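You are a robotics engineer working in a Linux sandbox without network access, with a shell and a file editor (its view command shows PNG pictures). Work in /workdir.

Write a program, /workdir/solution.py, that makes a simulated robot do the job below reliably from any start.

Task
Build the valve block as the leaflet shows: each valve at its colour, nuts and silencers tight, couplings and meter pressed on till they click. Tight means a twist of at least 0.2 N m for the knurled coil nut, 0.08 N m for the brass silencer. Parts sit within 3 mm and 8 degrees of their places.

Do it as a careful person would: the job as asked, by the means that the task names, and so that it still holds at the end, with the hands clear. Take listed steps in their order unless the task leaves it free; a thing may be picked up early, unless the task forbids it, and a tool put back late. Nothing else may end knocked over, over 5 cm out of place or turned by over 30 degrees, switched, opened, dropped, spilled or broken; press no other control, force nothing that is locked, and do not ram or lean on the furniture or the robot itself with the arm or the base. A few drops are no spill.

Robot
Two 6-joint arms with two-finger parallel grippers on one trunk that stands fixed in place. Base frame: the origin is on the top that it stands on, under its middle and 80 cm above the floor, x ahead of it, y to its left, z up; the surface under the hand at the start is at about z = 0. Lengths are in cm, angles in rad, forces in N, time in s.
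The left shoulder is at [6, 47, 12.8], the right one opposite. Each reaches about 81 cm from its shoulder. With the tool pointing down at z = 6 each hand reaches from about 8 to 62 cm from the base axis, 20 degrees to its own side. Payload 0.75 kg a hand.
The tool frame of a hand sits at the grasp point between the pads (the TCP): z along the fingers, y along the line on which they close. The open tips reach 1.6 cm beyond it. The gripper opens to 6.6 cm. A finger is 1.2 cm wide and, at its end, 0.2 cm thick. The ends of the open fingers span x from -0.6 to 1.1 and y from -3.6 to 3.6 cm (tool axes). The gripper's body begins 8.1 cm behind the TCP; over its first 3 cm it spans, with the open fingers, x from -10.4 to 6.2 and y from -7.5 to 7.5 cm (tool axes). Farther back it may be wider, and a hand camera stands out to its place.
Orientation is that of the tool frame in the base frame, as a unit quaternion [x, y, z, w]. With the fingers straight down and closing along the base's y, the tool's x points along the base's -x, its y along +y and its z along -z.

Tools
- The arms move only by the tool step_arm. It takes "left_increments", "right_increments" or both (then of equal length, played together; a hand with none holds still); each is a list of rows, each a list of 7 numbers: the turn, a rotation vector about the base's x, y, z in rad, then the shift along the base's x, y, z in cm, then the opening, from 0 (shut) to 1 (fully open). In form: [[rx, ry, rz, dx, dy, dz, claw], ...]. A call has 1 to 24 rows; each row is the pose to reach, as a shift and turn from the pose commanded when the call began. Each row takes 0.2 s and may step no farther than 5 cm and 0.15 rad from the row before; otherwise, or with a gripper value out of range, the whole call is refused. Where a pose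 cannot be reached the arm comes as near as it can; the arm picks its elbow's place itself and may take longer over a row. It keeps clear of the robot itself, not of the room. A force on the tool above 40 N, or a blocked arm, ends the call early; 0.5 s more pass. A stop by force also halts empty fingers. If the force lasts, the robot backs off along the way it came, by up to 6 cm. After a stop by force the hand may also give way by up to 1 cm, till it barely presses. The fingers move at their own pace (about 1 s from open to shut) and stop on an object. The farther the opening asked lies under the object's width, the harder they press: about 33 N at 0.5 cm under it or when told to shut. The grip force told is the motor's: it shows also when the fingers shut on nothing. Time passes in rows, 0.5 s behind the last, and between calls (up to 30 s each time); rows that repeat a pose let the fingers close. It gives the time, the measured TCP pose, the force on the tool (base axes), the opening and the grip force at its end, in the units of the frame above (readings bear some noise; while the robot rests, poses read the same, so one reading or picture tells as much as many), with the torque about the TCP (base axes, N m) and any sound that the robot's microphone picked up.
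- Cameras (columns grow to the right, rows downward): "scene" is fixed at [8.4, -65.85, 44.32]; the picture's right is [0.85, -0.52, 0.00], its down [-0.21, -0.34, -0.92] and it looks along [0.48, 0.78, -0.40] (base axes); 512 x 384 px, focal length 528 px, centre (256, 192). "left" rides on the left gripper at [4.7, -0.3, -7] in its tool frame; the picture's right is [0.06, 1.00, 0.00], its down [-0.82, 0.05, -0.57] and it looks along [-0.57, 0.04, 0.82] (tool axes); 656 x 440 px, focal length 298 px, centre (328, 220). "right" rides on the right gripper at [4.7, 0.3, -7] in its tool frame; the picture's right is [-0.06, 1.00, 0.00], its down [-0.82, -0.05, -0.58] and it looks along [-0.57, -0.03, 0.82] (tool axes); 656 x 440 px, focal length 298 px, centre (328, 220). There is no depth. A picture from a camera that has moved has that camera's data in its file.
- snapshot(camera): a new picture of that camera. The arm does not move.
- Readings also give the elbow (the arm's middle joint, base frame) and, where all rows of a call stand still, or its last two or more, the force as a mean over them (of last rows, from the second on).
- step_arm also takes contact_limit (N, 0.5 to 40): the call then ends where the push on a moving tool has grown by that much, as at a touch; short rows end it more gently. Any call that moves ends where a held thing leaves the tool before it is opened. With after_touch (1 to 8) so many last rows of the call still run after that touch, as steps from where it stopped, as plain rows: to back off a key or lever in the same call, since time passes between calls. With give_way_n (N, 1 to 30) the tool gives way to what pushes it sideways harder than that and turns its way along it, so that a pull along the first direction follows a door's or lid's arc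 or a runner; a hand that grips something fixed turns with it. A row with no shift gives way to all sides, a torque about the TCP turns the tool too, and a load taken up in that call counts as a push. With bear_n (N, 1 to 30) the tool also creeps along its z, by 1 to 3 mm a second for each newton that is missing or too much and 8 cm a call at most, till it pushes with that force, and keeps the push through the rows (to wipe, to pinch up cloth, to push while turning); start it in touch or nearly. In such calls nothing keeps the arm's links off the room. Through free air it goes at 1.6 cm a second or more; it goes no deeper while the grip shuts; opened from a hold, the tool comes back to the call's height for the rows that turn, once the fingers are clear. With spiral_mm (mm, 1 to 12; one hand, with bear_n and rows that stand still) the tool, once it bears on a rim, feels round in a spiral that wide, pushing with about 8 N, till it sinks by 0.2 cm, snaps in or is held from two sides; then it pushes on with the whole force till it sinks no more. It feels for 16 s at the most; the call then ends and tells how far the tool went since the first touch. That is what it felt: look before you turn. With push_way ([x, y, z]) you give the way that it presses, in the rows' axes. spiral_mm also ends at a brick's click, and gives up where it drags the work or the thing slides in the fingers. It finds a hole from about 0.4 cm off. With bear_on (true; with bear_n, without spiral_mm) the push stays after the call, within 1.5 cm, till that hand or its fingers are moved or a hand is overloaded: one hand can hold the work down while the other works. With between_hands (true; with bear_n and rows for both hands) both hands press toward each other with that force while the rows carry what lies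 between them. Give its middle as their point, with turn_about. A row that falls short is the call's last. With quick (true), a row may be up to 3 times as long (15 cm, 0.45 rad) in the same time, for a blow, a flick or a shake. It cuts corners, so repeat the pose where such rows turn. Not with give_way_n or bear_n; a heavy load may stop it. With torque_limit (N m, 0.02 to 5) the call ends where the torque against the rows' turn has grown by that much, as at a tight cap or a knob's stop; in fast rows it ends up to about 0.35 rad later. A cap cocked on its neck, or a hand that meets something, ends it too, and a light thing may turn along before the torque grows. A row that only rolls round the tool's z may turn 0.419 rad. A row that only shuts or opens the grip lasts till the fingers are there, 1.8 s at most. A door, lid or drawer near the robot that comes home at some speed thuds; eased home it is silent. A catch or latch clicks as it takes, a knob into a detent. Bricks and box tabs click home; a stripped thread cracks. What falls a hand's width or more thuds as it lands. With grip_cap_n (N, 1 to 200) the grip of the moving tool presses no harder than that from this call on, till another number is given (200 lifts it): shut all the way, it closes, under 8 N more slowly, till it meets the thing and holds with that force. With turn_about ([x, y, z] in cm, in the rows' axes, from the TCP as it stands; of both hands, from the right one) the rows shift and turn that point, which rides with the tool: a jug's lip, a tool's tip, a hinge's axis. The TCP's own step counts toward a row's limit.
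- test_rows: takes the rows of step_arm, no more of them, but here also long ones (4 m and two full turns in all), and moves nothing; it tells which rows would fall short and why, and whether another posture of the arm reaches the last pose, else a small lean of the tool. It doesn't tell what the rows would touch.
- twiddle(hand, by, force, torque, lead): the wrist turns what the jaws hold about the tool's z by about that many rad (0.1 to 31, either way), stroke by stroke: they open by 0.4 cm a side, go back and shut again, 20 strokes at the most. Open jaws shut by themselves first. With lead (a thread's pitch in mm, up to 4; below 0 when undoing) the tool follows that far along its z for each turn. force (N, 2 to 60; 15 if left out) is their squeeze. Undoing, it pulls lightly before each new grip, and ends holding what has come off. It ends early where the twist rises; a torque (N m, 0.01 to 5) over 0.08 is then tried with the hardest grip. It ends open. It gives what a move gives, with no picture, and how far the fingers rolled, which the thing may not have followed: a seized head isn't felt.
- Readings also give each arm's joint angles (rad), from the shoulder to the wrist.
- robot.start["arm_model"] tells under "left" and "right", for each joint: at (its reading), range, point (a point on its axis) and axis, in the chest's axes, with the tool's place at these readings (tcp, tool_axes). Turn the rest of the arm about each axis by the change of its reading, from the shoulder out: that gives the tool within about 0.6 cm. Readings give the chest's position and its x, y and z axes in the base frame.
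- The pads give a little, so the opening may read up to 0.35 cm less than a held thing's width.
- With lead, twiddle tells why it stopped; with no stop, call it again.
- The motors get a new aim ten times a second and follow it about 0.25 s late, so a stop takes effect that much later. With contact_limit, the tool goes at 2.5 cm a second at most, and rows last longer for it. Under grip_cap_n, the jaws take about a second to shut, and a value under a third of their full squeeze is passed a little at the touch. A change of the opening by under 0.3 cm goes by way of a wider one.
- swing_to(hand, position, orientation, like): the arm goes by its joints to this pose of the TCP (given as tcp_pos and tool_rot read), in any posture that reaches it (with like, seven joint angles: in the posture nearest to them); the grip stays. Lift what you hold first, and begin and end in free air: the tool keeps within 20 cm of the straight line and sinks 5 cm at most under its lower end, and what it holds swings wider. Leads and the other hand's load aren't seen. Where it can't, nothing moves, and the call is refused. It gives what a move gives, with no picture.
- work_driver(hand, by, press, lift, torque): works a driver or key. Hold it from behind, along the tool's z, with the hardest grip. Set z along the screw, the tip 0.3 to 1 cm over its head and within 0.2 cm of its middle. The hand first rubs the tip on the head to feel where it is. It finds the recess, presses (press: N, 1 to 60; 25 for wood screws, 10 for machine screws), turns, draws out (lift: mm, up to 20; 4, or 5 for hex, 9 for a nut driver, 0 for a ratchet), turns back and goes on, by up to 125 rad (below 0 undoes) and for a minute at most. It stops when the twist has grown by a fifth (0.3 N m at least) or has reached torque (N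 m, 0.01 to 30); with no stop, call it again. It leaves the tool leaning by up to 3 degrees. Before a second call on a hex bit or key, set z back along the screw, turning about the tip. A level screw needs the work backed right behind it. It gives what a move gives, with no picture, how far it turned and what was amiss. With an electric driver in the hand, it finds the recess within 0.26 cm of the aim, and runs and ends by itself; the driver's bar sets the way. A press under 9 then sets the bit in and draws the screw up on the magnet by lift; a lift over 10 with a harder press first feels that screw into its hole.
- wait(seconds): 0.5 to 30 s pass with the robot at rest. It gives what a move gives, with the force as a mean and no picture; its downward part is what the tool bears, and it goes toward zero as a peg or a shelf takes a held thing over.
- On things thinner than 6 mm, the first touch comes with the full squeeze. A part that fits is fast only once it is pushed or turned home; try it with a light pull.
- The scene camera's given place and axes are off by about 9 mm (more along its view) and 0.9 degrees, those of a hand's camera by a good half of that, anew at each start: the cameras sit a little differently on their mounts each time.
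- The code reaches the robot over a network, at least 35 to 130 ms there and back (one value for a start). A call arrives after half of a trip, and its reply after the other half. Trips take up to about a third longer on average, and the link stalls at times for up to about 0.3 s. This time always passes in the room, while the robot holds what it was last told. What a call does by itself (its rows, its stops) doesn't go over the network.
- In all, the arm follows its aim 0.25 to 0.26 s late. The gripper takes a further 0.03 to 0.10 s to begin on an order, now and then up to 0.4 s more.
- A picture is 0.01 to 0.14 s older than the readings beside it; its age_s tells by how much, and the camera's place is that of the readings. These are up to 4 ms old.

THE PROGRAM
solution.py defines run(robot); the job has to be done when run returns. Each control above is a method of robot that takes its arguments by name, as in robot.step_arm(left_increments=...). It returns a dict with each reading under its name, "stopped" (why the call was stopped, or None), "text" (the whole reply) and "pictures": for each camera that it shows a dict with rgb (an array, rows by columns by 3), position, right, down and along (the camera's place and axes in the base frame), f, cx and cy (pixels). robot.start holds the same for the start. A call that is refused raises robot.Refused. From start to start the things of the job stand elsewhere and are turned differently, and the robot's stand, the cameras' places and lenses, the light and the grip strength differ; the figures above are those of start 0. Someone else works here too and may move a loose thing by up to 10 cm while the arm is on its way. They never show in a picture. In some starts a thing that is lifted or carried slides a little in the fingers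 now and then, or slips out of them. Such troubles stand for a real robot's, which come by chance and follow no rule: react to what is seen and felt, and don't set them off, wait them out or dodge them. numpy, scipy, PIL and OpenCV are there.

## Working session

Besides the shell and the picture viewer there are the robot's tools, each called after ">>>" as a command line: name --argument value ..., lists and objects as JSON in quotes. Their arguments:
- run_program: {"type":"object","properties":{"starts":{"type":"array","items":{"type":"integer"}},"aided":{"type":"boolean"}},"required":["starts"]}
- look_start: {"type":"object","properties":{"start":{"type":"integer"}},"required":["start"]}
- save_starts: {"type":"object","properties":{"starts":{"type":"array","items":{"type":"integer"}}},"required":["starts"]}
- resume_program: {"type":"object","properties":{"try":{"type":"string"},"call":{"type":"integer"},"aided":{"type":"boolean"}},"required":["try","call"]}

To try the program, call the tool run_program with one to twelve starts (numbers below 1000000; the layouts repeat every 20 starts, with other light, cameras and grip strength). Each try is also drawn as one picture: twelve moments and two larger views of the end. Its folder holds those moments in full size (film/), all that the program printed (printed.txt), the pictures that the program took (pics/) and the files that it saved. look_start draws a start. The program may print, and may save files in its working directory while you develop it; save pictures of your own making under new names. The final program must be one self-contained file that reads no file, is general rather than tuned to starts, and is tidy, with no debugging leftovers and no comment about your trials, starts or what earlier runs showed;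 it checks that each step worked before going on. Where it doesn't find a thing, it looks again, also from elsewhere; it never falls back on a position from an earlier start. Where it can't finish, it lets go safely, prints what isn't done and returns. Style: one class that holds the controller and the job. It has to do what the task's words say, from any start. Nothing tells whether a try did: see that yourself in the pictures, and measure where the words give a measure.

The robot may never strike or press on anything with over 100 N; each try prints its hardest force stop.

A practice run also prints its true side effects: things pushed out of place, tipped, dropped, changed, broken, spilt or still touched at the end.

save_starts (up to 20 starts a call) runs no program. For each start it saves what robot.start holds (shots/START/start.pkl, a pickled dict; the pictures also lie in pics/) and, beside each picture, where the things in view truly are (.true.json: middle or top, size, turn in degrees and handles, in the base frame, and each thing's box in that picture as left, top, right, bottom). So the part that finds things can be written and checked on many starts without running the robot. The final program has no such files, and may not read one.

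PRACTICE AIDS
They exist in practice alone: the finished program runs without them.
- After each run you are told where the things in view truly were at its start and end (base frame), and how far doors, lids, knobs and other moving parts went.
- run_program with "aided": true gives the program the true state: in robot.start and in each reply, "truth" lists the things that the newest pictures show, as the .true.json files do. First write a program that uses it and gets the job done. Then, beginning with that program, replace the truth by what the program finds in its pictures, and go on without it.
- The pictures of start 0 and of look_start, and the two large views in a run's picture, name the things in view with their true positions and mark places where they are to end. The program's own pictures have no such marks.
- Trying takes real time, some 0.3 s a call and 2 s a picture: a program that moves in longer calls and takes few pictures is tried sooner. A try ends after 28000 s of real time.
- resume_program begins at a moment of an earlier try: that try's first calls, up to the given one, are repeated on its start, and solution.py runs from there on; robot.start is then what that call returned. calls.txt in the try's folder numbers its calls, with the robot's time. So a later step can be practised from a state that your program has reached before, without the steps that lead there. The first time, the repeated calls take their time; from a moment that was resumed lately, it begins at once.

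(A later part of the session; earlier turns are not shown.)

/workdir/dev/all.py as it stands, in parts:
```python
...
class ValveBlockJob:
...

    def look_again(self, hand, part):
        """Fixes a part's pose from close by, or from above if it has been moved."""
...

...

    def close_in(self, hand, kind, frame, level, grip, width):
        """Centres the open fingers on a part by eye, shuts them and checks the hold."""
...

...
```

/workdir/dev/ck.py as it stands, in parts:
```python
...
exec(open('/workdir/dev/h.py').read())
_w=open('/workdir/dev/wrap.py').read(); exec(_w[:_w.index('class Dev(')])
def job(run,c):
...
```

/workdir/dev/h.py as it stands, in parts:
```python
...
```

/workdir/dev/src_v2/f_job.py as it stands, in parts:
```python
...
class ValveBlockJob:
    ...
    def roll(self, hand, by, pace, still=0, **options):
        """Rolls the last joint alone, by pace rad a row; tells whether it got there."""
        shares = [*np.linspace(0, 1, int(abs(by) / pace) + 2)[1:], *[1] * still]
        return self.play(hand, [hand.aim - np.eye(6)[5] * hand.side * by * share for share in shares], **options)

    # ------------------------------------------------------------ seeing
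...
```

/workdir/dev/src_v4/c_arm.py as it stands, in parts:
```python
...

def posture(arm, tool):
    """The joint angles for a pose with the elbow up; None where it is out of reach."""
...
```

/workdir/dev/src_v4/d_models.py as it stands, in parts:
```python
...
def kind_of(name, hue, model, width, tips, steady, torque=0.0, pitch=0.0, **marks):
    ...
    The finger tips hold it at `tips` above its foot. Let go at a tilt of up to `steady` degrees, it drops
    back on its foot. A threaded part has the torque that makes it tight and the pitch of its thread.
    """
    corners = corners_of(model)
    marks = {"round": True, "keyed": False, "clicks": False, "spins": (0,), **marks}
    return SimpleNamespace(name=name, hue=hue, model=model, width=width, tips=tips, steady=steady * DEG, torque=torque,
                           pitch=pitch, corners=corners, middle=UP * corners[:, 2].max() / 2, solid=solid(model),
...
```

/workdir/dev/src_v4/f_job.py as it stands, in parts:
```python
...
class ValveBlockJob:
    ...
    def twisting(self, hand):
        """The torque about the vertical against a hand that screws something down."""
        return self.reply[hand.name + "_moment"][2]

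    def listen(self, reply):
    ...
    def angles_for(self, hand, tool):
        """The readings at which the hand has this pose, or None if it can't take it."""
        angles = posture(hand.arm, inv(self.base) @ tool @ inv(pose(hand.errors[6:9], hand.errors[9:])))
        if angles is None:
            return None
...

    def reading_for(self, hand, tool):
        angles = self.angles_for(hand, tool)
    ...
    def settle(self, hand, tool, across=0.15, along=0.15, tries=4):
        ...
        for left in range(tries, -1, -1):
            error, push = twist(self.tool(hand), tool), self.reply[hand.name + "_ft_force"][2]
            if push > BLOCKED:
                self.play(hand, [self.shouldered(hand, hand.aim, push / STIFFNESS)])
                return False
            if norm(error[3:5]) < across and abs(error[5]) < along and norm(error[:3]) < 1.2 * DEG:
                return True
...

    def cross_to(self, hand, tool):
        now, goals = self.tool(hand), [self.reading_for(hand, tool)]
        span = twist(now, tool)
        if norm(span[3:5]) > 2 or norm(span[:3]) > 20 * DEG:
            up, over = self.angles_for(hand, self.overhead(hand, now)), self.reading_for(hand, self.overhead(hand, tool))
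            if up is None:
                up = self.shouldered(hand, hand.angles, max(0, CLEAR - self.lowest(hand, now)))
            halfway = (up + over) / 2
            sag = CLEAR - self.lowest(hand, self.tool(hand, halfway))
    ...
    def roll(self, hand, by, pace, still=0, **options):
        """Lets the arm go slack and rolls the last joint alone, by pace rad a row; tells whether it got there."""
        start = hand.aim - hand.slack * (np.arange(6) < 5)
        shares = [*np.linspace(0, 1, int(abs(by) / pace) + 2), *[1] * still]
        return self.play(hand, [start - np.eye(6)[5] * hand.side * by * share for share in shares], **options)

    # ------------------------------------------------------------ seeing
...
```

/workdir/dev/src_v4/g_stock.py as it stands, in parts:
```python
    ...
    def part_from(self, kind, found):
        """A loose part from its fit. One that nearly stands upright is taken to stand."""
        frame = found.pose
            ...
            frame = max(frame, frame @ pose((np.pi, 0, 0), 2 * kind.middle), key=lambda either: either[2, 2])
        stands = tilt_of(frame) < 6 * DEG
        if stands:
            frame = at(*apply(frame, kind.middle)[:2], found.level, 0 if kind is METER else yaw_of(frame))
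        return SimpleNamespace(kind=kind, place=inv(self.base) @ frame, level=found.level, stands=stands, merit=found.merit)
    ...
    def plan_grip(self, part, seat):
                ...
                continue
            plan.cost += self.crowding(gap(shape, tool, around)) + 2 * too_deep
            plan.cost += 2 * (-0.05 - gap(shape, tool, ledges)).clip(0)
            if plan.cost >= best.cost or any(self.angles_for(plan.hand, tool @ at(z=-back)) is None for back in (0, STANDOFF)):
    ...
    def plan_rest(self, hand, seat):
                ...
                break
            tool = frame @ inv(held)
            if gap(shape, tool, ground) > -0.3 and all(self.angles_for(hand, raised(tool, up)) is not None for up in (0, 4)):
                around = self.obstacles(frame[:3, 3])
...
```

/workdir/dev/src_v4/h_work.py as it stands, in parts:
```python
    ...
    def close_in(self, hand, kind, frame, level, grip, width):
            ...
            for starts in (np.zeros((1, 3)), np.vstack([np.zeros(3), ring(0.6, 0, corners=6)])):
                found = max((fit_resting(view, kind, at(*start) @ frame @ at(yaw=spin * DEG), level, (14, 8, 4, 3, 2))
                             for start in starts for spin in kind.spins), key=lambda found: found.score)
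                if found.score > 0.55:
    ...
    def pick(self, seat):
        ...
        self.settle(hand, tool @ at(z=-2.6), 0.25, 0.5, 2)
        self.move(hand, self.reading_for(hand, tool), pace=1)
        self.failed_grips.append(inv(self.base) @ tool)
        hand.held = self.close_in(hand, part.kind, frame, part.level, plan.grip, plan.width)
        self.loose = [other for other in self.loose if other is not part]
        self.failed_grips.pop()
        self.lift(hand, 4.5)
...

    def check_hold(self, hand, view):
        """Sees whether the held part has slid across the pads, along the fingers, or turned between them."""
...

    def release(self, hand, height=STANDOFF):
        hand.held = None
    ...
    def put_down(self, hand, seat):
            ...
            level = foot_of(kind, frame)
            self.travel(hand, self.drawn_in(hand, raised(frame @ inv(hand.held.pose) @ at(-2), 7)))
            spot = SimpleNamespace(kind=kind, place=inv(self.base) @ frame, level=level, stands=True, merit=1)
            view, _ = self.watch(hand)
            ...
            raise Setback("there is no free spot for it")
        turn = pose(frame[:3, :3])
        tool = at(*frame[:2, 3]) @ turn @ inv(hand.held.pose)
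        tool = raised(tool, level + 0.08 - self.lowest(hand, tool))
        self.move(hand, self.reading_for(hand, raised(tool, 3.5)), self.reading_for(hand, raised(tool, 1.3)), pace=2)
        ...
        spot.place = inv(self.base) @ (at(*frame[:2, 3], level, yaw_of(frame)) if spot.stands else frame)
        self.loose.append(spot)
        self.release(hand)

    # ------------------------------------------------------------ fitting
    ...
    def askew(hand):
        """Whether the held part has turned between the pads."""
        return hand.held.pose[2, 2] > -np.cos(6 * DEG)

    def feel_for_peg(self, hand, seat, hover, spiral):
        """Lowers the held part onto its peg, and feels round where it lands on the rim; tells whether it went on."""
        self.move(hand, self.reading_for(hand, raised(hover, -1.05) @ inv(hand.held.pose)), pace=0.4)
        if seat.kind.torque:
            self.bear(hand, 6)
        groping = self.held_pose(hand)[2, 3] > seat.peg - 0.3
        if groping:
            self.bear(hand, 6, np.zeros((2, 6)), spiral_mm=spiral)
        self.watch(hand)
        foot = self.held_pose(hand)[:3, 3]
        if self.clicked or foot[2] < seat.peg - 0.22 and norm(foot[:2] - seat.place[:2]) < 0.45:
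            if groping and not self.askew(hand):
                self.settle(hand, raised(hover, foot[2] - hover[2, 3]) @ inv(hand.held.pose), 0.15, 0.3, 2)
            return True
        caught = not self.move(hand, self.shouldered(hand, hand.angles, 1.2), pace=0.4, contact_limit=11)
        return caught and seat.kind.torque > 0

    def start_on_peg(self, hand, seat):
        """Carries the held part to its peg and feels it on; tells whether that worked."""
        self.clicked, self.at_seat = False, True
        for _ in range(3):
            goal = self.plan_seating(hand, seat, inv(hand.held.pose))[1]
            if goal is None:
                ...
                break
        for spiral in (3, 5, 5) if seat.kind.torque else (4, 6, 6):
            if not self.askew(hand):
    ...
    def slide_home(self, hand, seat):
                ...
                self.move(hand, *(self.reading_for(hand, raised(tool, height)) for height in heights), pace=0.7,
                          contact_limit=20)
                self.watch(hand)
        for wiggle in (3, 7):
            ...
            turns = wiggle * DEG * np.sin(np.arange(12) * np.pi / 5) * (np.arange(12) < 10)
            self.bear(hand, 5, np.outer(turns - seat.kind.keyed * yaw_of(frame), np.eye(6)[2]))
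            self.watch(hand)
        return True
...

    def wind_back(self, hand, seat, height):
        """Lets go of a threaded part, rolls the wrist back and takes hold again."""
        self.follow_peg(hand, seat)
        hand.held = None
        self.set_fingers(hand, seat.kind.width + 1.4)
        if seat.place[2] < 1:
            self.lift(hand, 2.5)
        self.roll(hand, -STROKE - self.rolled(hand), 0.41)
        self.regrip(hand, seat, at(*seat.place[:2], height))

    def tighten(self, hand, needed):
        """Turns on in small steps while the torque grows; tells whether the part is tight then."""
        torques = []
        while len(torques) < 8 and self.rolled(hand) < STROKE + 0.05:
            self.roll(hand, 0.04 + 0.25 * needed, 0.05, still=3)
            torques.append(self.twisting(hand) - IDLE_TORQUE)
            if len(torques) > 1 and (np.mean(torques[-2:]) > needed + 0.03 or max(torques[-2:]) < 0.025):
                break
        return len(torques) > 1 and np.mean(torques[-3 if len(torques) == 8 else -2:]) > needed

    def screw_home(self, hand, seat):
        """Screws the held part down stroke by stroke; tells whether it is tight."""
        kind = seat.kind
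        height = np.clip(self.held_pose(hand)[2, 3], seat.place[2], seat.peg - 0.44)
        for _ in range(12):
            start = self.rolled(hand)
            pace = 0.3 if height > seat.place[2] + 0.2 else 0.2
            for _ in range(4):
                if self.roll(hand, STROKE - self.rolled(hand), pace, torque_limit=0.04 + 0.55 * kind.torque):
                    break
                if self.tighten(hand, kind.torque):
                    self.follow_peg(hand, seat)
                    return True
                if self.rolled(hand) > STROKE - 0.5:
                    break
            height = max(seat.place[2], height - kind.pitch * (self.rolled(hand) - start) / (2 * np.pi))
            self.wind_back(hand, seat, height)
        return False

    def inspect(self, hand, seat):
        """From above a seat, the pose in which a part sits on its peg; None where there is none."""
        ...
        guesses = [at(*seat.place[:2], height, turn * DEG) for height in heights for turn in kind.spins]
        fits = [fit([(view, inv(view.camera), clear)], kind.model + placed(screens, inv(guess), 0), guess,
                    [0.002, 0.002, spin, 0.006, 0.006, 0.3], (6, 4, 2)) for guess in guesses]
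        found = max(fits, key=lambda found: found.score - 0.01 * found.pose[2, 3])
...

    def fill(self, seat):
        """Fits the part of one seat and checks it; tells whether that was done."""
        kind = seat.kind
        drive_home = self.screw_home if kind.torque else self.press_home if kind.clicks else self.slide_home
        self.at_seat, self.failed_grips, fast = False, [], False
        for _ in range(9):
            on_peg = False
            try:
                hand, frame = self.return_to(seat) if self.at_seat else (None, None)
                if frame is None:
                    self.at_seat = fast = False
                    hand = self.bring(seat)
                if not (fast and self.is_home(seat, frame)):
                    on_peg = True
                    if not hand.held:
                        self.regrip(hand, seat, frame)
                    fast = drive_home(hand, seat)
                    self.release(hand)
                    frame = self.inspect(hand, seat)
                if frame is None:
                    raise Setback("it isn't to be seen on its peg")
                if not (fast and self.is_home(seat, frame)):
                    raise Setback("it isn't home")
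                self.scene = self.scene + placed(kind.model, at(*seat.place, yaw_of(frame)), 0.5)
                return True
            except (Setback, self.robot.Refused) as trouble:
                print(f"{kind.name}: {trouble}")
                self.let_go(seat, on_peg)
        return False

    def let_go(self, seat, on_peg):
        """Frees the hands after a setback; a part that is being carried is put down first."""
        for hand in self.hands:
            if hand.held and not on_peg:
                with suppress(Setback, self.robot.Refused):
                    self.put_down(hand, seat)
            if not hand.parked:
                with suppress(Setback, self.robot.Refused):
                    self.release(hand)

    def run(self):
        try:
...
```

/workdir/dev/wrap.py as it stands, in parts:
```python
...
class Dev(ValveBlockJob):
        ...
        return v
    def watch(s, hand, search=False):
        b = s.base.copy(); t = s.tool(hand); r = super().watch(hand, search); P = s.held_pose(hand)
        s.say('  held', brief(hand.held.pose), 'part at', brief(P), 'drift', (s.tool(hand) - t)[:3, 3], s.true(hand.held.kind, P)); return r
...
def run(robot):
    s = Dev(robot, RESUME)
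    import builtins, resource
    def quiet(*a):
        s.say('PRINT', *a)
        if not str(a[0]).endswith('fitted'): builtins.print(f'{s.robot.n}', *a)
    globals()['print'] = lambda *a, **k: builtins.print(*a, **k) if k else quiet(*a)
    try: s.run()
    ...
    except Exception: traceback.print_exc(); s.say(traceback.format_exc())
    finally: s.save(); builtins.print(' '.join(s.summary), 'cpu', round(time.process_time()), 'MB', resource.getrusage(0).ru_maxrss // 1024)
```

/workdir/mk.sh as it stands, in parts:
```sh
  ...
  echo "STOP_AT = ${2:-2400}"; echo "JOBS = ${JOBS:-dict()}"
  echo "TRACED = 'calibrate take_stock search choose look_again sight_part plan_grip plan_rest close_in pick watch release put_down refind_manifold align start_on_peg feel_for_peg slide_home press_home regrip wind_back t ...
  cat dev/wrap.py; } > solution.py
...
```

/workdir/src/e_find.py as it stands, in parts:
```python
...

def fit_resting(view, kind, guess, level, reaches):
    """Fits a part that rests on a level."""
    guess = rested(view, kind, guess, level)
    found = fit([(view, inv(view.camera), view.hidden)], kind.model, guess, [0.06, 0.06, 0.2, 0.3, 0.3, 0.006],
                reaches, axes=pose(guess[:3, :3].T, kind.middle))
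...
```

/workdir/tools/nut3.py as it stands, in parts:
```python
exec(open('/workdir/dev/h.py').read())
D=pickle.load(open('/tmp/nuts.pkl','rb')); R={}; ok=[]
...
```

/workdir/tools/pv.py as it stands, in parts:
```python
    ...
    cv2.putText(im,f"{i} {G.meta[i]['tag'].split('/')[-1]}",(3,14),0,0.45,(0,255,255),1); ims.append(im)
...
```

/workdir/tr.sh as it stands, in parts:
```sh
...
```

```bash
cd /workdir; cat > tools/insp.py <<'E'
"inspect on saved views: scores where the part is and where it isn't"
exec(open('/workdir/dev/ck.py').read())
import re,collections
R=collections.defaultdict(list); only=sys.argv[1:] 
for d in sorted(glob.glob('runs/018_*')):
    run=d.split('/')[-1]; G=run_views(run); seat=None; S={}
    for l in open(d+'/trace.txt'):
        m=re.search(r'CHECKPOINT c(\d+)',l)
        if m: seat=int(m[1])
        if 'note inspect' in l: S[int(l.split()[0])]=seat
    J={}; seen=collections.Counter()
    for n,c in S.items():
        seat=SEATS[c]; seen[c]+=1
        if seen[c]>4 or only and seat.kind.name.split()[-1] not in only: continue
        if c not in J: J[c]=job(run,c)
        j=J[c]; v=G(n); hand=j.hands[v.hand.name=='right']; j.base=v.base.copy(); v.hand=hand; j.look=lambda h:v; got=[]; j.note=lambda *a:got.append(a)
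        key={'coil':'solenoid coil'}.get(seat.kind.name,seat.kind.name)
        f=j.inspect(hand,seat); _,score,P=got[-1]
        T=[t for t in v.truth if key in t['name'] and norm((apply(j.base,t['centre'])-seat.place)[:2])<1.6 and t['foot_top_z'][0]-4.5>seat.place[2]-.3]
        R[seat.kind.name.split()[-1]].append((run[-3:],n,score,P[2,3]-seat.place[2],T and T[0]['foot_top_z'][0]-4.5-seat.place[2],T and T[0]['tilt'],f is not None))
for k,v in R.items():
    on=[x for x in v if x[4]!=[] and x[5]<5]; print(k,len(on),'score q',np.quantile([x[2] for x in on],[0,.1,.5]),'dz err sd %.2f'%np.std([x[3]-x[4] for x in on]))
    print('   bad',*['%s:%d(s%.2f z%.2f/%.1f)'%x[:5] for x in on if x[2]<.42 or abs(x[3]-x[4])>.22])
    print('   absent/tilted',*['%s:%d(s%.2f z%.1f t%s)'%(*x[:4],x[5]) for x in v if x not in on])
E
time python tools/insp.py
```

```text
gasket 37 score q [0.47 0.54 0.68] dz err sd 0.07
   bad 306:166(s0.47 z0.47/0.0)
   absent/tilted
valve 36 score q [0.63 0.68 0.86] dz err sd 0.04
   bad
   absent/tilted
coil 35 score q [0.38 0.58 0.67] dz err sd 0.07
   bad 302:386(s0.57 z-0.24/0.0) 312:346(s0.38 z-0.01/0.0) 315:264(s0.62 z-0.24/0.0)
   absent/tilted 302:493(s0.69 z-0.0 t180)
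nut 112 score q [0.5  0.63 0.72] dz err sd 0.05
   bad
   absent/tilted 310:1073(s0.17 z-0.4 t[]) 315:800(s0.12 z0.1 t[])
coupling 28 score q [0.68 0.71 0.83] dz err sd 0.09
   bad 310:1205(s0.73 z0.16/0.4)
   absent/tilted 303:971(s0.18 z0.2 t28) 303:977(s0.21 z0.1 t28) 303:1319(s0.16 z0.4 t38) 313:1279(s0.10 z-0.2 t16) 313:1285(s0.14 z-0.2 t16)
silencer 6 score q [0.24 0.24 0.59] dz err sd 0.17
   bad 308:1251(s0.24 z-0.17/0.0) 308:1257(s0.61 z0.27/0.0) 310:1369(s0.25 z-0.21/0.0)
   absent/tilted 300:1134(s0.57 z0.0 t[]) 300:1170(s0.60 z0.0 t[]) 300:1201(s0.59 z0.0 t[]) 300:1213(s0.57 z0.0 t[]) 302:1373(s0.57 z0.1 t[]) 302:1388(s0.65 z0.0 t[]) 306:1192(s0.67 z0.1 t[]) 306:1220(s0.71 z0.1 t[]) 306:1246(s0.66 z0.1 t[]) 306:1318(s0.64 z0.1 t[]) 308:1357(s0.61 z0.1 t[]) 308:1389(s0.60 z0.1 t[]) 308:1409(s0.60 z0.1 t[]) 310:1302(s0.57 z0.1 t[]) 311:1220(s0.61 z0.1 t[]) 312:765(s0.60 z-0.0 t[]) 312:780(s0.63 z0.0 t[]) 312:805(s0.61 z0.1 t[]) 312:834(s0.62 z0.0 t[]) 312:1107(s0.05 z0.7 t[]) 312:1224(s0.05 z0.7 t[]) 312:1352(s0.07 z0.8 t[]) 315:1204(s0.60 z0.1 t[]) 315:1218(s0.59 z0.1 t[]) 315:1244(s0.57 z0.1 t[]) 315:1361(s0.05 z0.8 t[])Traceback (most recent call last):
  File "/workdir/tools/insp.py", line 22, in <module>
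    on=[x for x in v if x[4]!=[] and x[5]<5]; print(k,len(on),'score q',np.quantile([x[2] for x in on],[0,.1,.5]),'dz err sd %.2f'%np.std([x[3]-x[4] for x in on]))
                                                                        ~~~~~~~~~~~^^^^^^^^^^^^^^^^^^^^^^^^^^^^^^
    return _quantile_unchecked(
        a, q, axis, out, overwrite_input, method, keepdims, weights)
    return _ureduce(a,
                    func=_quantile_ureduce_func,
    ...<5 lines>...
                    overwrite_input=overwrite_input,
                    method=method)
    r = func(a, **kwargs)
    result = _quantile(arr,
                       quantiles=q,
    ...<2 lines>...
                       out=out,
                       weights=wgt)
    slices_having_nans = np.isnan(arr[-1, ...])
                                  ~~~^^^^^^^^^
IndexError: index -1 is out of bounds for axis 0 with size 0

real	0m55.981s
user	0m55.548s
sys	0m0.212s
```

```bash
cd /workdir; python - <<'E'
exec(open('/workdir/dev/h.py').read())
G=run_views('018_start302'); ims=[]
for n,m in G.meta.items():
    if not 330<n<495 or not m['tag'].endswith(('close_in','inspect','look_again')): continue
    T=[t for t in m['truth'] if 'solenoid' in t['name']]
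    if not T: continue
    t=min(T,key=lambda t:norm(apply(m['base'],t['centre'])-m['tool'][:3,3]))
    if t['tilt']==0 and len(ims)>1 and n<380: continue
    v=G(n); c=project(v,apply(inv(v.camera),apply(v.base,t['centre']))).astype(int).clip(80,[576,360])
    ims.append(cv2.resize((255*(v.rgb[c[1]-80:c[1]+80,c[0]-80:c[0]+80]/255.)**.5).astype(np.uint8),None,fx=1.6,fy=1.6,interpolation=cv2.INTER_CUBIC))
    cv2.putText(ims[-1],f"{n} t{t['tilt']}",(5,20),0,.7,(0,255,255),2)
ims=ims[:2]+ims[-8:]
while len(ims)%5: ims.append(ims[0]*0)
cv2.imwrite('/tmp/a.png',np.vstack([np.hstack(ims[i:i+5]) for i in range(0,len(ims),5)])[...,::-1])
E
```

```text
(no output)
```

View /tmp/a.png

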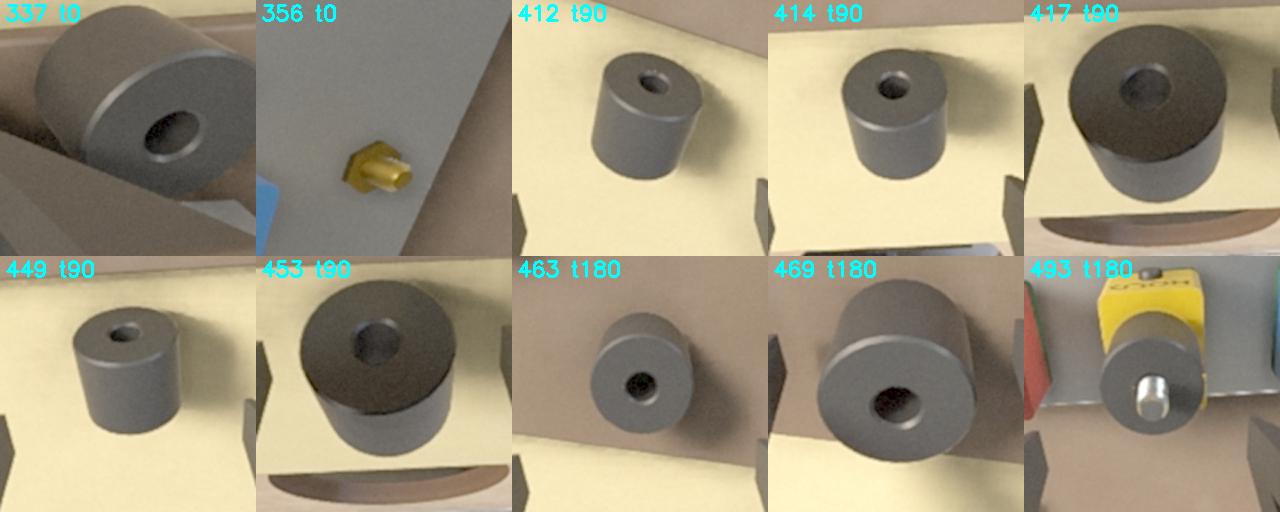

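```bash
cd /workdir; python - <<'E'
exec(open('/tmp/sub.py').read())
# ---- plain edges for the silencer from close by
sub('d_models.py','''    return SimpleNamespace(name=name, hue=hue, model=model, width=width,''','''    close_up = [shape._replace(tint="any") for shape in model] if hue == "brass" else model
    return SimpleNamespace(name=name, hue=hue, model=model, close_up=close_up, width=width,''')
sub('d_models.py','''    back on its foot. A threaded part has the torque that makes it tight and the pitch of its thread.
''','''    back on its foot. A threaded part has the torque that makes it tight and the pitch of its thread.
    Brass in the hand's shadow has too little colour, so its close-up model takes any edge.
''')
# ---- pure rolls
sub('f_job.py','''        """Lets the arm go slack and rolls the last joint alone, by pace rad a row; tells whether it got there."""
        start = hand.aim - hand.slack * (np.arange(6) < 5)
        shares = [*np.linspace(0, 1, int(abs(by) / pace) + 2), *[1] * still]
        return self.play(hand, [start - np.eye(6)[5] * hand.side * by * share for share in shares], **options)
''','''        """Rolls the last joint alone, by pace rad a row; tells whether it got there."""
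        shares = [*np.linspace(0, 1, int(abs(by) / pace) + 2)[1:], *[1] * still]
        return self.play(hand, [hand.aim - np.eye(6)[5] * hand.side * by * share for share in shares], **options)
''')
E
cat > /tmp/c.py <<'E'
exec(open('/workdir/dev/h.py').read())
import re
for d in sorted(glob.glob('runs/018_*')):
    run=d.split('/')[-1]; G=run_views(run); k=0; kind=None
    for l in open(d+'/trace.txt'):
        if '> close_in' in l: kind=l.split()[5]
        m=re.search(r'note close (\S+) <(\S+) (\S+) (\S+) y(\S+) t(\S+)>',l)
        if m and kind=='silencer' and float(m[6])<10:
            k+=1
            if k>5: break
            n=int(l.split()[0]); v=G(n); P=at(*[float(m[i]) for i in(2,3,4)],float(m[5])*DEG); s=''
            for model in(SILENCER.model,SILENCER.close_up):
                K=SimpleNamespace(**{**vars(SILENCER),'model':model})
                f=max((fit_resting(v,K,at(.2,-.2)@P@at(yaw=sp*DEG),P[2,3],(14,8,4,3,2)) for sp in(0,20,40)),key=lambda f:f.score)
                s+=' | %.2f %s'%(f.score,apply(f.pose,K.middle)-apply(P,K.middle))
            print(run[-3:],n,m[4],s)
E
python /tmp/c.py
```

```text
300 1044 -2.20  | 0.61 [ 0.02 -0.01  0.01] | 0.55 [ 0.11 -0.02 -0.  ]
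300 1066 0.33  | 0.71 [-0.03 -0.02 -0.  ] | 0.82 [-0.03 -0.01 -0.  ]
300 1070 0.34  | 0.71 [-0.01 -0.01  0.  ] | 0.82 [-0.02 -0.01 -0.  ]
300 1084 0.25  | 0.62 [-0.02  0.   -0.  ] | 0.80 [-0.02  0.01 -0.  ]
300 1094 0.17  | 0.73 [-0.01 -0.01  0.  ] | 0.88 [-0.01 -0.02 -0.  ]
302 1102 -2.20  | 0.55 [-0.   -0.01  0.  ] | 0.53 [ 0.09 -0.02 -0.  ]
302 1130 0.33  | 0.57 [-0.07 -0.03 -0.01] | 0.73 [-0.05  0.   -0.  ]
302 1135 0.33  | 0.60 [-0.06 -0.03 -0.01] | 0.70 [-0.04 -0.02  0.  ]
302 1145 0.23  | 0.61 [-0.06 -0.02 -0.01] | 0.73 [-0.08  0.01 -0.01]
302 1154 0.17  | 0.68 [-0.02 -0.03 -0.  ] | 0.81 [-0.02 -0.01 -0.01]
305 1120 -2.20  | 0.66 [ 0. -0.  0.] | 0.68 [-0. -0.  0.]
306 1122 -2.20  | 0.76 [0.02 0.   0.  ] | 0.64 [0.19 0.03 0.02]
306 1144 0.19  | 0.69 [-0.06  0.02 -0.01] | 0.77 [-0.07  0.03 -0.01]
306 1153 0.11  | 0.70 [-0.03  0.01 -0.01] | 0.78 [-0.03  0.02 -0.01]
306 1169 0.02  | 0.69 [-0.04  0.02 -0.01] | 0.85 [-0.05  0.02 -0.01]
306 1178 -0.00  | 0.67 [-0.03  0.01 -0.  ] | 0.89 [-0.03  0.01 -0.01]
308 1202 -2.20  | 0.50 [ 0.   -0.39  0.01] | 0.78 [-0.01  0.05 -0.01]
308 1220 0.31  | 0.62 [-0.02 -0.03  0.  ] | 0.79 [-0.02 -0.04  0.  ]
308 1231 0.23  | 0.71 [-0.03 -0.02 -0.  ] | 0.78 [-0.03 -0.03  0.  ]
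308 1242 0.15  | 0.63 [-0.01 -0.01 -0.  ] | 0.83 [-0.01 -0.01  0.  ]
308 1262 -2.14  | 0.25 [-0.06 -0.16  0.  ] | 0.40 [ 0.08 -0.15  0.  ]
310 1254 -2.20  | 0.52 [0.03 0.02 0.  ] | 0.59 [ 0.06  0.03 -0.  ]
310 1274 0.30  | 0.57 [-0.03 -0.01 -0.  ] | 0.77 [-0.02 -0.   -0.  ]
310 1285 0.22  | 0.58 [-0.04 -0.01 -0.  ] | 0.82 [-0.04 -0.   -0.  ]
310 1294 0.13  | 0.58 [-0.01 -0.01 -0.  ] | 0.77 [-0.01 -0.02 -0.  ]
310 1314 -2.20  | 0.30 [ 0.05 -0.12 -0.01] | 0.53 [ 0.06 -0.07 -0.01]
311 1138 -2.20  | 0.70 [-0.    0.02 -0.  ] | 0.68 [-0.    0.02  0.  ]
311 1169 0.33  | 0.65 [-0.02 -0.02 -0.  ] | 0.80 [-0.04 -0.02 -0.  ]
311 1178 0.25  | 0.65 [-0.01 -0.01 -0.  ] | 0.73 [-0.01  0.   -0.  ]
311 1187 0.16  | 0.60 [-0.03  0.01 -0.  ] | 0.74 [-0.04  0.02  0.  ]
311 1198 0.08  | 0.70 [-0. -0. -0.] | 0.84 [-0.01  0.01 -0.  ]
312 700 -2.20  | 0.66 [-0.  0. -0.] | 0.58 [-0.    0.01 -0.  ]
312 726 0.33  | 0.72 [ 0.01  0.01 -0.  ] | 0.87 [ 0.    0.01 -0.  ]
312 735 0.25  | 0.69 [ 0.02  0.03 -0.  ] | 0.84 [ 0.01  0.03 -0.  ]
312 745 0.16  | 0.74 [ 0.02  0.02 -0.  ] | 0.80 [ 0.02  0.02 -0.  ]
312 757 0.08  | 0.66 [0.03 0.03 0.  ] | 0.80 [ 0.03  0.02 -0.  ]
315 1097 -2.20  | 0.46 [ 0.    0.01 -0.  ] | 0.69 [-0.01 -0.    0.  ]
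315 1118 0.33  | 0.60 [-0.03 -0.03  0.  ] | 0.78 [-0.03 -0.02 -0.  ]
315 1127 0.25  | 0.57 [-0.03 -0.02  0.  ] | 0.79 [-0.04 -0.02  0.  ]
315 1136 0.17  | 0.56 [-0.02 -0.02 -0.  ] | 0.79 [-0.03  0.   -0.  ]
315 1147 0.09  | 0.52 [-0.02  0.01 -0.  ] | 0.83 [-0.04  0.02  0.  ]
```

```bash
cd /workdir; python - <<'E'
exec(open('/tmp/sub.py').read())
sub('d_models.py','''    close_up = [shape._replace(tint="any") for shape in model] if hue == "brass" else model
    return SimpleNamespace(name=name, hue=hue, model=model, close_up=close_up, width=width, tips=tips, steady=steady * DEG, torque=torque,
                           pitch=pitch, corners=corners,''','''    close_ups = [model] + [[shape._replace(tint="any") for shape in model]] * (hue == "brass")
    return SimpleNamespace(name=name, hue=hue, model=model, close_ups=close_ups, width=width, tips=tips, steady=steady * DEG,
                           torque=torque, pitch=pitch, corners=corners,''')
sub('d_models.py',"so its close-up model takes any edge.","so close-ups also try a model that takes any edge.")
sub('e_find.py','def fit_resting(view, kind, guess, level, reaches):','def fit_resting(view, kind, guess, level, reaches, model=None):')
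sub('e_find.py','view.hidden)], kind.model, guess, [0.06,','view.hidden)], model or kind.model, guess, [0.06,')
sub('h_work.py','''level, (14, 8, 4, 3, 2))
                             for start in starts for spin in kind.spins), key=lambda found: found.score)''','''level, (14, 8, 4, 3, 2), model)
                             for start, spin, model in product(starts, kind.spins, kind.close_ups)), key=lambda found: found.score)''')
sub('h_work.py','''clear)], kind.model + placed(screens, inv(guess), 0), guess,
                    [0.002, 0.002, spin, 0.006, 0.006, 0.3], (6, 4, 2)) for guess in guesses]''','''clear)], model + placed(screens, inv(guess), 0), guess,
                    [0.002, 0.002, spin, 0.006, 0.006, 0.3], (6, 4, 2)) for guess, model in product(guesses, kind.close_ups)]''')

# ---- the hold
s=open('src/h_work.py').read()
a=s.index('    def check_hold('); b=s.index('    def release(')
s=s[:a]+'''    def check_hold(self, hand, view, pushed):
        """Sees whether the held part has slid across the pads or along the fingers, or a push has turned it."""
        kind, held, fixed = hand.held.kind, hand.held.pose, 0.002
        spin = 0.02 if not kind.round or len(kind.spins) > 1 else fixed / 4
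        sight, axes = [(view, inv(hand.camera), view.hidden)], pose(held[:3, :3].T, kind.middle)

        def rated(doubt, turn, across, along, start):
            found = max((fit(sight, model, held, [fixed / 4, turn, spin, across, 0.1, along], (14, 8, 4, 3, 2), start @ held, axes)
                         for model in kind.close_ups), key=lambda found: found.score)
            needless = turn > fixed and abs(twist(held, found.pose)[1]) < 5 * DEG
            return found.score - doubt - needless, found.pose

        fits = [rated(0, fixed / 4, 0.3, fixed, np.eye(4))]
        fits += [rated(0.03, fixed / 4, fixed, 0.3, at(z=slid)) for slid in (0, 0.45)]
        fits += [rated(0.1 if pushed else 0.2, 0.1, 0.3, 0.3, pose((0, lean * DEG, 0), UP * (PADS + 0.2)) @ at(z=-PADS))
                 for lean in ((0, -14, 14, -28, 28) if pushed else (0, -14, 14))]
        score, found = max(fits, key=lambda option: option[0])
        if score > 0.3:
            hand.held.pose = found

    def watch(self, hand, search=False, pushed=False):
        """Measures the held part and the manifold in one picture; gives that, and whether it showed the manifold."""
        view = self.look(hand)
        self.check_hold(hand, view, pushed)
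        view.hidden = view.hidden | silhouette(view, hand.held.kind.model, inv(hand.camera) @ hand.held.pose, 4)
        return view, self.follow_manifold(view, search)

'''+s[b:]
a=s.index('    def wind_back('); b=s.index('    def inspect(')
s=s[:a]+'''    def wind_back(self, hand, seat, height):
        """Lets go of a threaded part, rolls the wrist back and takes hold again."""
        self.follow_peg(hand, seat)
        hand.held = None
        self.set_fingers(hand, seat.kind.width + 1.4)
        if seat.place[2] < 1:
            self.lift(hand, 2.5)
        if not self.roll(hand, -STROKE - self.rolled(hand), 0.41, torque_limit=0.25):
            raise Setback("the open fingers catch on something")
        self.regrip(hand, seat, at(*seat.place[:2], height))

    def tighten(self, hand, needed):
        """Turns on in small steps while the torque grows; gives the highest torque that the part has borne."""
        torques = []
        while len(torques) < 9 and self.rolled(hand) < STROKE + 0.12:
            self.roll(hand, 0.04 + 0.25 * needed, 0.05, still=3)
            torques.append(self.twisting(hand))
            if len(torques) > 1 and (np.mean(torques[-2:]) > needed + 0.03 or max(torques[-2:]) < 0.025):
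                break
        return max((np.mean(pair) for pair in zip(torques, torques[1:])), default=0)

    def stroke(self, hand, needed, pace):
        """Turns the held part as far as the wrist rolls; tells whether it got tight on the way."""
        for _ in range(4):
            ran = self.roll(hand, STROKE - self.rolled(hand), pace, torque_limit=0.04 + 0.55 * needed)
            if abs(self.width(hand) - hand.held.width) > 0.25:
                raise Setback("the fingers slide off it")
            borne = 0 if ran and self.twisting(hand) < 0.02 + 0.4 * needed else self.tighten(hand, needed)
            if borne > 0.02 + 0.4 * needed or self.rolled(hand) > STROKE - 0.5:
                break
        return borne > needed + 0.01

    def screw_home(self, hand, seat):
        """Screws the held part down stroke by stroke; tells whether it is tight."""
        kind = seat.kind
        height = np.clip(self.held_pose(hand)[2, 3], seat.place[2], seat.peg - 0.44)
        for _ in range(12):
            start = self.rolled(hand)
            if self.stroke(hand, kind.torque, 0.33 if height > seat.place[2] + 0.25 else 0.245):
                self.follow_peg(hand, seat)
                return True
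            height = max(seat.place[2], height - kind.pitch * (self.rolled(hand) - start) / (2 * np.pi))
            self.wind_back(hand, seat, height)
        return False

'''+s[b:]
a=s.index('    def feel_for_peg('); b=s.index('    def start_on_peg(')
s=s[:a]+'''    def feel_for_peg(self, hand, seat, hover, spiral):
        """Lowers the held part onto its peg, and feels round where it lands on the rim; tells whether it went on."""
        for depth in (0.3, 0.65):
            self.move(hand, self.shouldered(hand, hand.angles, seat.peg - depth - self.held_pose(hand)[2, 3]), pace=0.4)
            if self.push(hand) > 9:
                break
        if seat.kind.torque:
            self.bear(hand, 6)
        groping = spiral and self.held_pose(hand)[2, 3] > seat.peg - 0.3
        if groping:
            self.bear(hand, 6, np.zeros((2, 6)), spiral_mm=spiral)
        self.watch(hand, pushed=True)
        foot = self.held_pose(hand)[:3, 3]
        over = foot[2] < seat.peg - (0.22 if spiral else 0.3) and norm(foot[:2] - seat.place[:2]) < 0.45
        if self.clicked or over and not self.askew(hand):
            if groping and not self.clicked:
                self.settle(hand, raised(hover, foot[2] - hover[2, 3]) @ inv(hand.held.pose), 0.15, 0.3, 2)
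            return True
        caught = not self.move(hand, self.shouldered(hand, hand.angles, 1.2), pace=0.4, contact_limit=11)
        return caught and seat.kind.torque > 0

'''+s[b:]
open('src/h_work.py','w').write(s)
sub('f_job.py','''        """The torque about the vertical against a hand that screws something down."""
        return self.reply[hand.name + "_moment"][2]
''','''        """The torque that a hand puts on what it screws down."""
        return self.reply[hand.name + "_moment"][2] - IDLE_TORQUE

    def push(self, hand):
        """The force against the hand from below."""
        return self.reply[hand.name + "_ft_force"][2]
''')
E
grep -n "caught" runs/018_start300/trace.txt | head -2; for r in runs/018_*; do grep -B1 -A3 "'contact_limit': 11" $r/trace.txt | grep -E "contact_limit|= feel" | sed -E 's/ +/ /g; s/; the commanded.*//' | cut -c1-200; done
```

```text
 681 959.9 step l 4 {'contact_limit': 11} <0.53 -0.04 9.37 y-0 t1.6> F [5.3, -8.8, -2.0] Mz 0.01 w 2.43 q6 0.63/0.63 
 681 959.9 = feel_for_peg False 
1185 1700.7 step r 4 {'contact_limit': 11} <-4.26 1.51 3.71 y-0 t5.2> F [2.3, 3.4, -2.2] Mz -0.01 w 1.41 q6 0.99/0.99 
1185 1700.7 = feel_for_peg False 
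```

```bash
cd /workdir; python - <<'E'
exec(open('/tmp/sub.py').read())
sub('h_work.py','''        caught = not self.move(hand, self.shouldered(hand, hand.angles, 1.2), pace=0.4, contact_limit=11)
''','''        self.ease_off(hand)
        caught = not self.move(hand, self.shouldered(hand, hand.angles, 1.2), pace=0.4, contact_limit=11)
''')
sub('f_job.py','''            error, push = twist(self.tool(hand), tool), self.reply[hand.name + "_ft_force"][2]
            if push > BLOCKED:
                self.play(hand, [self.shouldered(hand, hand.aim, push / STIFFNESS)])
                return False
''','''            error = twist(self.tool(hand), self.tool(hand, goal))
            if self.push(hand) > BLOCKED:
                self.ease_off(hand)
                return False
''')
sub('f_job.py','''    def reading_for(self, hand, tool):''','''    def ease_off(self, hand):
        """Lifts the command till the hand no longer presses down."""
        self.play(hand, [self.shouldered(hand, hand.aim, max(0, self.push(hand)) / STIFFNESS)])

    def reading_for(self, hand, tool):''')
sub('f_job.py','''        """The readings at which the hand has this pose, or None if it can't take it."""
        angles = posture(hand.arm, inv(self.base) @ tool @ inv(pose(hand.errors[6:9], hand.errors[9:])))
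''','''        """The readings at which the hand has this pose, or None if it can't take it."""
        angles = posture(hand.arm, leaned(hand.arm, inv(self.base) @ tool @ inv(pose(hand.errors[6:9], hand.errors[9:]))))
''')
sub('c_arm.py','''def posture(arm, tool):''','''def leaned(arm, tool):
    """A pose that is barely out of reach, leant about the finger tips toward the shoulder; any other as it is."""
    wrist, pivot = wrist_offset(arm, tool), at(*apply(tool, 2 * UP))
    axis = np.cross(tool[:3, 2], wrist / norm(wrist))
    angle = (norm(wrist) - REACH + 0.08) / (2 - WRIST[2]) / norm(axis)
    return pivot @ pose(axis / norm(axis) * angle) @ inv(pivot) @ tool if 0 < angle < 3.5 * DEG else tool


def posture(arm, tool):''')
sub('f_job.py','''    def cross_to(self, hand, tool):
        now, goals = self.tool(hand), [self.reading_for(hand, tool)]
        span = twist(now, tool)
        if norm(span[3:5]) > 2 or norm(span[:3]) > 20 * DEG:
            up, over = self.angles_for(hand, self.overhead(hand, now)), self.reading_for(hand, self.overhead(hand, tool))
            if up is None:
                up = self.shouldered(hand, hand.angles, max(0, CLEAR - self.lowest(hand, now)))
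''','''    def above(self, hand, angles):
        """The readings that put the hand clear of everything, over where it is at the given ones."""
        tool = self.tool(hand, angles)
        straight = self.angles_for(hand, self.overhead(hand, tool))
        return self.shouldered(hand, angles, max(0, CLEAR - self.lowest(hand, tool))) if straight is None else straight

    def cross_to(self, hand, tool):
        span, goals = twist(self.tool(hand), tool), [self.reading_for(hand, tool)]
        if norm(span[3:5]) > 2 or norm(span[:3]) > 20 * DEG:
            up, over = self.above(hand, hand.angles), self.above(hand, goals[0])
''')
sub('g_stock.py','''        """A loose part from its fit. One that nearly stands upright is taken to stand."""''','''        """A loose part from its fit. One that is nearly upright is taken to stand, unless it may lean on an edge."""''')
sub('g_stock.py','''        stands = tilt_of(frame) < 6 * DEG
''','''        middle = apply(frame, kind.middle)
        on_edge = len(self.levels_at(middle)) > 1
        stands = tilt_of(frame) < (6 if on_edge else 19) * DEG
''')
sub('g_stock.py','frame = at(*apply(frame, kind.middle)[:2], found.level,','frame = at(*middle[:2], found.level,')
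sub('g_stock.py','''            tool = frame @ inv(held)
            if gap(shape, tool, ground) > -0.3 and all(''','''            drop = foot_of(kind, frame) - self.lowest(hand, frame @ inv(held))
            tool = raised(frame @ inv(held), min(drop, 0.7))
            if gap(shape, tool, ground) > -0.2 and all(''')
sub('h_work.py','''            self.travel(hand, self.drawn_in(hand, raised(frame @ inv(hand.held.pose) @ at(-2), 7)))
''','''            tool = frame @ inv(hand.held.pose)
            lookout = self.drawn_in(hand, raised(tool @ at(-2), 7))
            self.travel(hand, raised(tool, 4) if self.angles_for(hand, lookout) is None else lookout)
''')
sub('h_work.py','''        turn = pose(frame[:3, :3])
        tool = at(*frame[:2, 3]) @ turn @ inv(hand.held.pose)
        tool = raised(tool, level + 0.08''','''        tool = frame @ inv(hand.held.pose)
        tool = raised(tool, level + 0.08''')
sub('h_work.py','''        self.loose.append(spot)
        self.release(hand)''','''        self.loose.append(spot)
        self.at_seat = False
        self.release(hand)''')
sub('h_work.py','''        self.move(hand, self.reading_for(hand, tool), pace=1)
        self.failed_grips.append(inv(self.base) @ tool)
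''','''        self.failed_grips.append(inv(self.base) @ tool)
        if not self.move(hand, self.reading_for(hand, tool), pace=1, **{"contact_limit": 22} if plan.room < 0.5 else {}):
            raise Setback("something is in the fingers' way")
''')
sub('g_stock.py','''            plan.cost += self.crowding(gap(shape, tool, around)) + 2 * too_deep
''','''            plan.room = gap(shape, tool, around)
            plan.cost += self.crowding(plan.room) + 2 * too_deep
''')
sub('h_work.py','return hand.held.pose[2, 2] > -np.cos(6 * DEG)','return hand.held.pose[2, 2] > -np.cos(7 * DEG)')
sub('h_work.py','for spiral in (3, 5, 5) if seat.kind.torque else (4, 6, 6):','for spiral in (0, 0, 3, 5, 5) if seat.kind.torque or seat.kind.clicks else (4, 6, 6):')
sub('h_work.py','''                          contact_limit=20)
                self.watch(hand)''','''                          contact_limit=20)
                self.watch(hand, pushed=True)''')
sub('h_work.py','''np.eye(6)[2]))
            self.watch(hand)''','''np.eye(6)[2]))
            self.watch(hand, pushed=True)''')
s=open('src/h_work.py').read()
a=s.index('    def fill('); b=s.index('    def run(self)')
s=s[:a]+'''    def fill(self, seat):
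        """Fits the part of one seat and checks it; tells whether that was done."""
        kind = seat.kind
        drive_home = self.screw_home if kind.torque else self.press_home if kind.clicks else self.slide_home
        self.at_seat, self.failed_grips, fast, misfits = False, [], False, 0
        for _ in range(10):
            on_peg = False
            try:
                hand, frame = self.return_to(seat) if self.at_seat else (None, None)
                if frame is None:
                    self.loose = [] if self.at_seat else self.loose
                    self.at_seat, fast, misfits = False, False, 0
                    hand = self.bring(seat)
                if not (fast and self.is_home(seat, frame)):
                    on_peg = True
                    if not hand.held:
                        self.regrip(hand, seat, frame)
                    fast = drive_home(hand, seat)
                    if self.is_stuck(hand, seat, fast, misfits):
                        on_peg = False
                        self.lift(hand, seat.peg + 1.5 - seat.place[2])
                        raise Setback("it is stuck on its peg")
                    self.release(hand)
                    frame = self.inspect(hand, seat)
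                if frame is None:
                    raise Setback("it isn't to be seen on its peg")
                if not (fast and self.is_home(seat, frame)):
                    misfits += 1
                    raise Setback("it isn't home")
                self.scene = self.scene + placed(kind.model, at(*seat.place, yaw_of(frame)), 0.5)
                return True
            except (Setback, self.robot.Refused) as trouble:
                print(f"{kind.name}: {trouble}")
                self.let_go(seat, on_peg)
        return False

    def is_stuck(self, hand, seat, fast, misfits):
        """Whether the held part should come off its peg for a fresh start."""
        if seat.kind.torque or seat.kind.clicks and fast:
            return False
        if seat.kind.clicks:
            self.watch(hand, pushed=True)
        high = self.held_pose(hand)[2, 3] > seat.place[2] + (0.2 if seat.kind.clicks else 0.9)
        return high and (misfits > 1 or self.askew(hand))

    def let_go(self, seat, on_peg):
        """Frees the hands after a setback; a part that is being carried is put down first."""
        for hand in self.hands:
            if hand.held and not on_peg:
                with suppress(Setback, self.robot.Refused):
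                    self.put_down(hand, seat)
            if hand.held or self.lowest(hand, self.tool(hand)) < CLEAR - 1:
                with suppress(Setback, self.robot.Refused):
                    self.release(hand)

'''+s[b:]
open('src/h_work.py','w').write(s)
E
python tools/lint.py | grep -E "no attr|no call|never used"; cat tools/plan.py | head -30
```

```text
"dry run of the stock taking and the planners on the recorded surveys"
import sys; sys.path.insert(0,'/workdir/dev')
from h import *
for r in RUNS[int(sys.argv[1]):int(sys.argv[2])]:
    D,V=wviews(r); s=ValveBlockJob(SimpleNamespace(start=D['start'])); s.base=D['base']; s.bench=inv(s.base); s.frame_view=lambda v:None
    for h in s.hands: h.parked=True
    t0=time.process_time(); s.take_stock(V[:20]); t1=time.process_time(); out=[]
    print(r,inv(s.base)[:2,3],len(s.loose),'parts; min merit',round(min(p.merit for p in s.loose),2),f'{t1-t0:.0f}s')
    while s.seats:
        seat=s.seats[0]; o=seat.kind.name[:4]+':'
        try:
          for n in range(5):
            if s.missing(seat.kind): o+='MISSING'; break
            part=s.choose(seat); p=s.plan_grip(part,seat); h=p.hand; held=inv(p.grip); s.loose=[q for q in s.loose if q is not part]; T=s.base@part.place@p.grip
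            lean=np.arctan2(-held[0,2],-held[2,2])/DEG; o+=f" {h.name[0]}{np.arctan2(-T[0,1],T[1,1])/DEG:.0f}"+(f"p{lean:.0f}" if abs(lean)>1 else '')+(f"t{tilt_of(s.base@part.place)/DEG:.0f}" if not part.stands else '')
            if p.direct:
                c,g=s.plan_seating(h,seat,p.grip); T=g@p.grip; y=np.arctan2(-T[0,1],T[1,1])/DEG; o+=(f">{y:.0f}" if abs(y)>1 else '')+(f'({p.cost:.1f})' if p.cost>2 else ''); break
            h.held=SimpleNamespace(kind=seat.kind,pose=held,width=p.width); f=s.plan_rest(h,seat); h.held=None; lv=foot_of(seat.kind,f); st=tilt_of(f)<60*DEG
            o+=f"@{f[0,3]:.1f},{f[1,3]:.0f}"+(f"t{tilt_of(f)/DEG:.0f}" if tilt_of(f)>.02 else '')
            s.loose.append(SimpleNamespace(kind=seat.kind,place=inv(s.base)@(at(*f[:2,3],lv,yaw_of(f)) if st else f),level=lv,stands=st,merit=1))
        except Setback as e: o+=' !!'+str(e)
        s.scene=s.scene+placed(seat.kind.model,at(*seat.place),.5); s.seats.pop(0); out.append(o)
    print('   ',' | '.join(out),f'{time.process_time()-t1:.0f}s',flush=True)
```

```bash
cd /workdir; python - <<'E'
exec(open('/tmp/sub.py').read())
sub('h_work.py','def stroke(self, hand, needed, pace):','def stroke(self, hand, needed):')
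sub('h_work.py','self.rolled(hand), pace, torque_limit=0.04 + 0.55 * needed)','self.rolled(hand), 0.245, torque_limit=0.04 + 0.55 * needed)')
sub('h_work.py','if self.stroke(hand, kind.torque, 0.33 if height > seat.place[2] + 0.25 else 0.245):','if self.stroke(hand, kind.torque):')
w=open('dev/wrap.py').read()
w=w.replace("def watch(s, hand, search=False):","def watch(s, hand, search=False, pushed=False):").replace("super().watch(hand, search)","super().watch(hand, search, pushed)")
w=w.replace("""        if not str(a[0]).endswith('fitted'): builtins.print(f'{s.robot.n}', *a)
""","""        if not str(a[0]).endswith('fitted'): said.setdefault(str(a[0])[:60], []).append(s.robot.n)
""").replace("    import builtins, resource\n","    import builtins, resource\n    said = {}\n")
w=w.replace("    finally: s.save(); builtins.print(","    finally: s.save(); builtins.print(*(f'{k} {v[:3]}x{len(v)};' for k, v in said.items())); builtins.print(")
open('dev/wrap.py','w').write(w)
E
sed -i 's/wind_back tighten/wind_back tighten is_stuck/' mk.sh
python - <<'E'
exec(open('/workdir/dev/ck.py').read())
J=job('018_start300',9); h=J.hands[0]
for d in np.arange(0,9,1.):
    T=J.base@pointing((35+d,0,13.5)); a=J.angles_for(h,T)
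    print(round(stretch(h.arm,inv(J.base)@T),2),None if a is None else (twist(T,J.tool(h,a))*[57,57,57,1,1,1],a))
E
timeout 500 python tools/plan.py 0 3 | cut -c1-420
```

```text
58.99 (array([-0.,  0.,  0., -0.,  0., -0.]), array([ 1.03,  0.81,  0.64, -0.02,  1.71,  0.99]))
59.48 (array([-0.,  0.,  0., -0.,  0., -0.]), array([ 1.02,  0.85,  0.55, -0.02,  1.75,  0.97]))
59.99 (array([-0.31, -0.21, -0.  , -0.01,  0.01, -0.  ]), array([ 1.  ,  0.89,  0.47, -0.03,  1.78,  0.96]))
60.52 (array([-1.51, -1.02, -0.  , -0.04,  0.05, -0.  ]), array([ 0.99,  0.89,  0.47, -0.03,  1.76,  0.94]))
61.05 (array([-2.7 , -1.88, -0.01, -0.07,  0.1 , -0.  ]), array([ 0.97,  0.89,  0.48, -0.03,  1.73,  0.93]))
61.6 None
62.16 None
62.72 None
63.3 None
015_start122 [34.46 -5.1 ] 18 parts; min merit 0.58 7s
    gask: l-0 | gask: l0p10@-9.0,4 r-0 | gask: l-0@-8.5,4 r-0 | blue: l-94(4.5) | red : l-92@-9.0,4 r-0 | yell: l-63t6@-9.0,4 r0 | coil: l-19 | coil: r13 | coil: r2p100t89@12.0,-16t90 r15p80t90@12.0,-16t27 r15 | nut: r18@-8.5,5 l-15 | nut: r12 | nut: r-2 | coup: r17 | coup: r14 | coup: r17 | sile: r23 | sile: r11 | mete: l-15>-15 2s
015_start123 [34.71 10.4 ] 18 parts; min merit 0.58 10s
    gask: l-0 | gask: l0 | gask: l-0 | blue: l-0 | red : l46 | yell: l-72 | coil: l-13 | coil: l-21p20@0.5,23 l-15 | coil: r19p30@-8.5,-11 l-15 | nut: r45p20@-8.5,-11 l-15 | nut: r17p10@-8.5,-11 l-15 | nut: r1p60t51@-19.0,-10t7 l-15 | coup: r34@-8.5,-11 l-15 | coup: r15@-8.5,-11 l-15 | coup: r17@-8.5,-11 l-15 | sile: r14 | sile: r21 | mete: l-15>-15 2s
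015_start124 [ 34.8  -10.66] 18 parts; min merit 0.48 10s
    gask: l0p30@-9.0,11 r0 | gask: l0p10@-9.0,11 r0 | gask: l-0@-8.5,11 r0 | blue: l-34@-9.0,11 r0 | red : l27@-9.0,11 r0 | yell: l-85@-9.0,11 r0 | coil: r17 | coil: r14 | coil: l-25p20@-8.5,11 r15 | nut: r15 | nut: r15 | nut: r11 | coup: r14 | coup: r16 | coup: r13 | sile: r17 | sile: r11 | mete: l-15>-15 2s
```

```bash
cd /workdir; JOBS='{s:[12,15] for s in range(400,420)}' ./mk.sh - 330; cp -r src dev/src_v5
```

```text
(no output)
```

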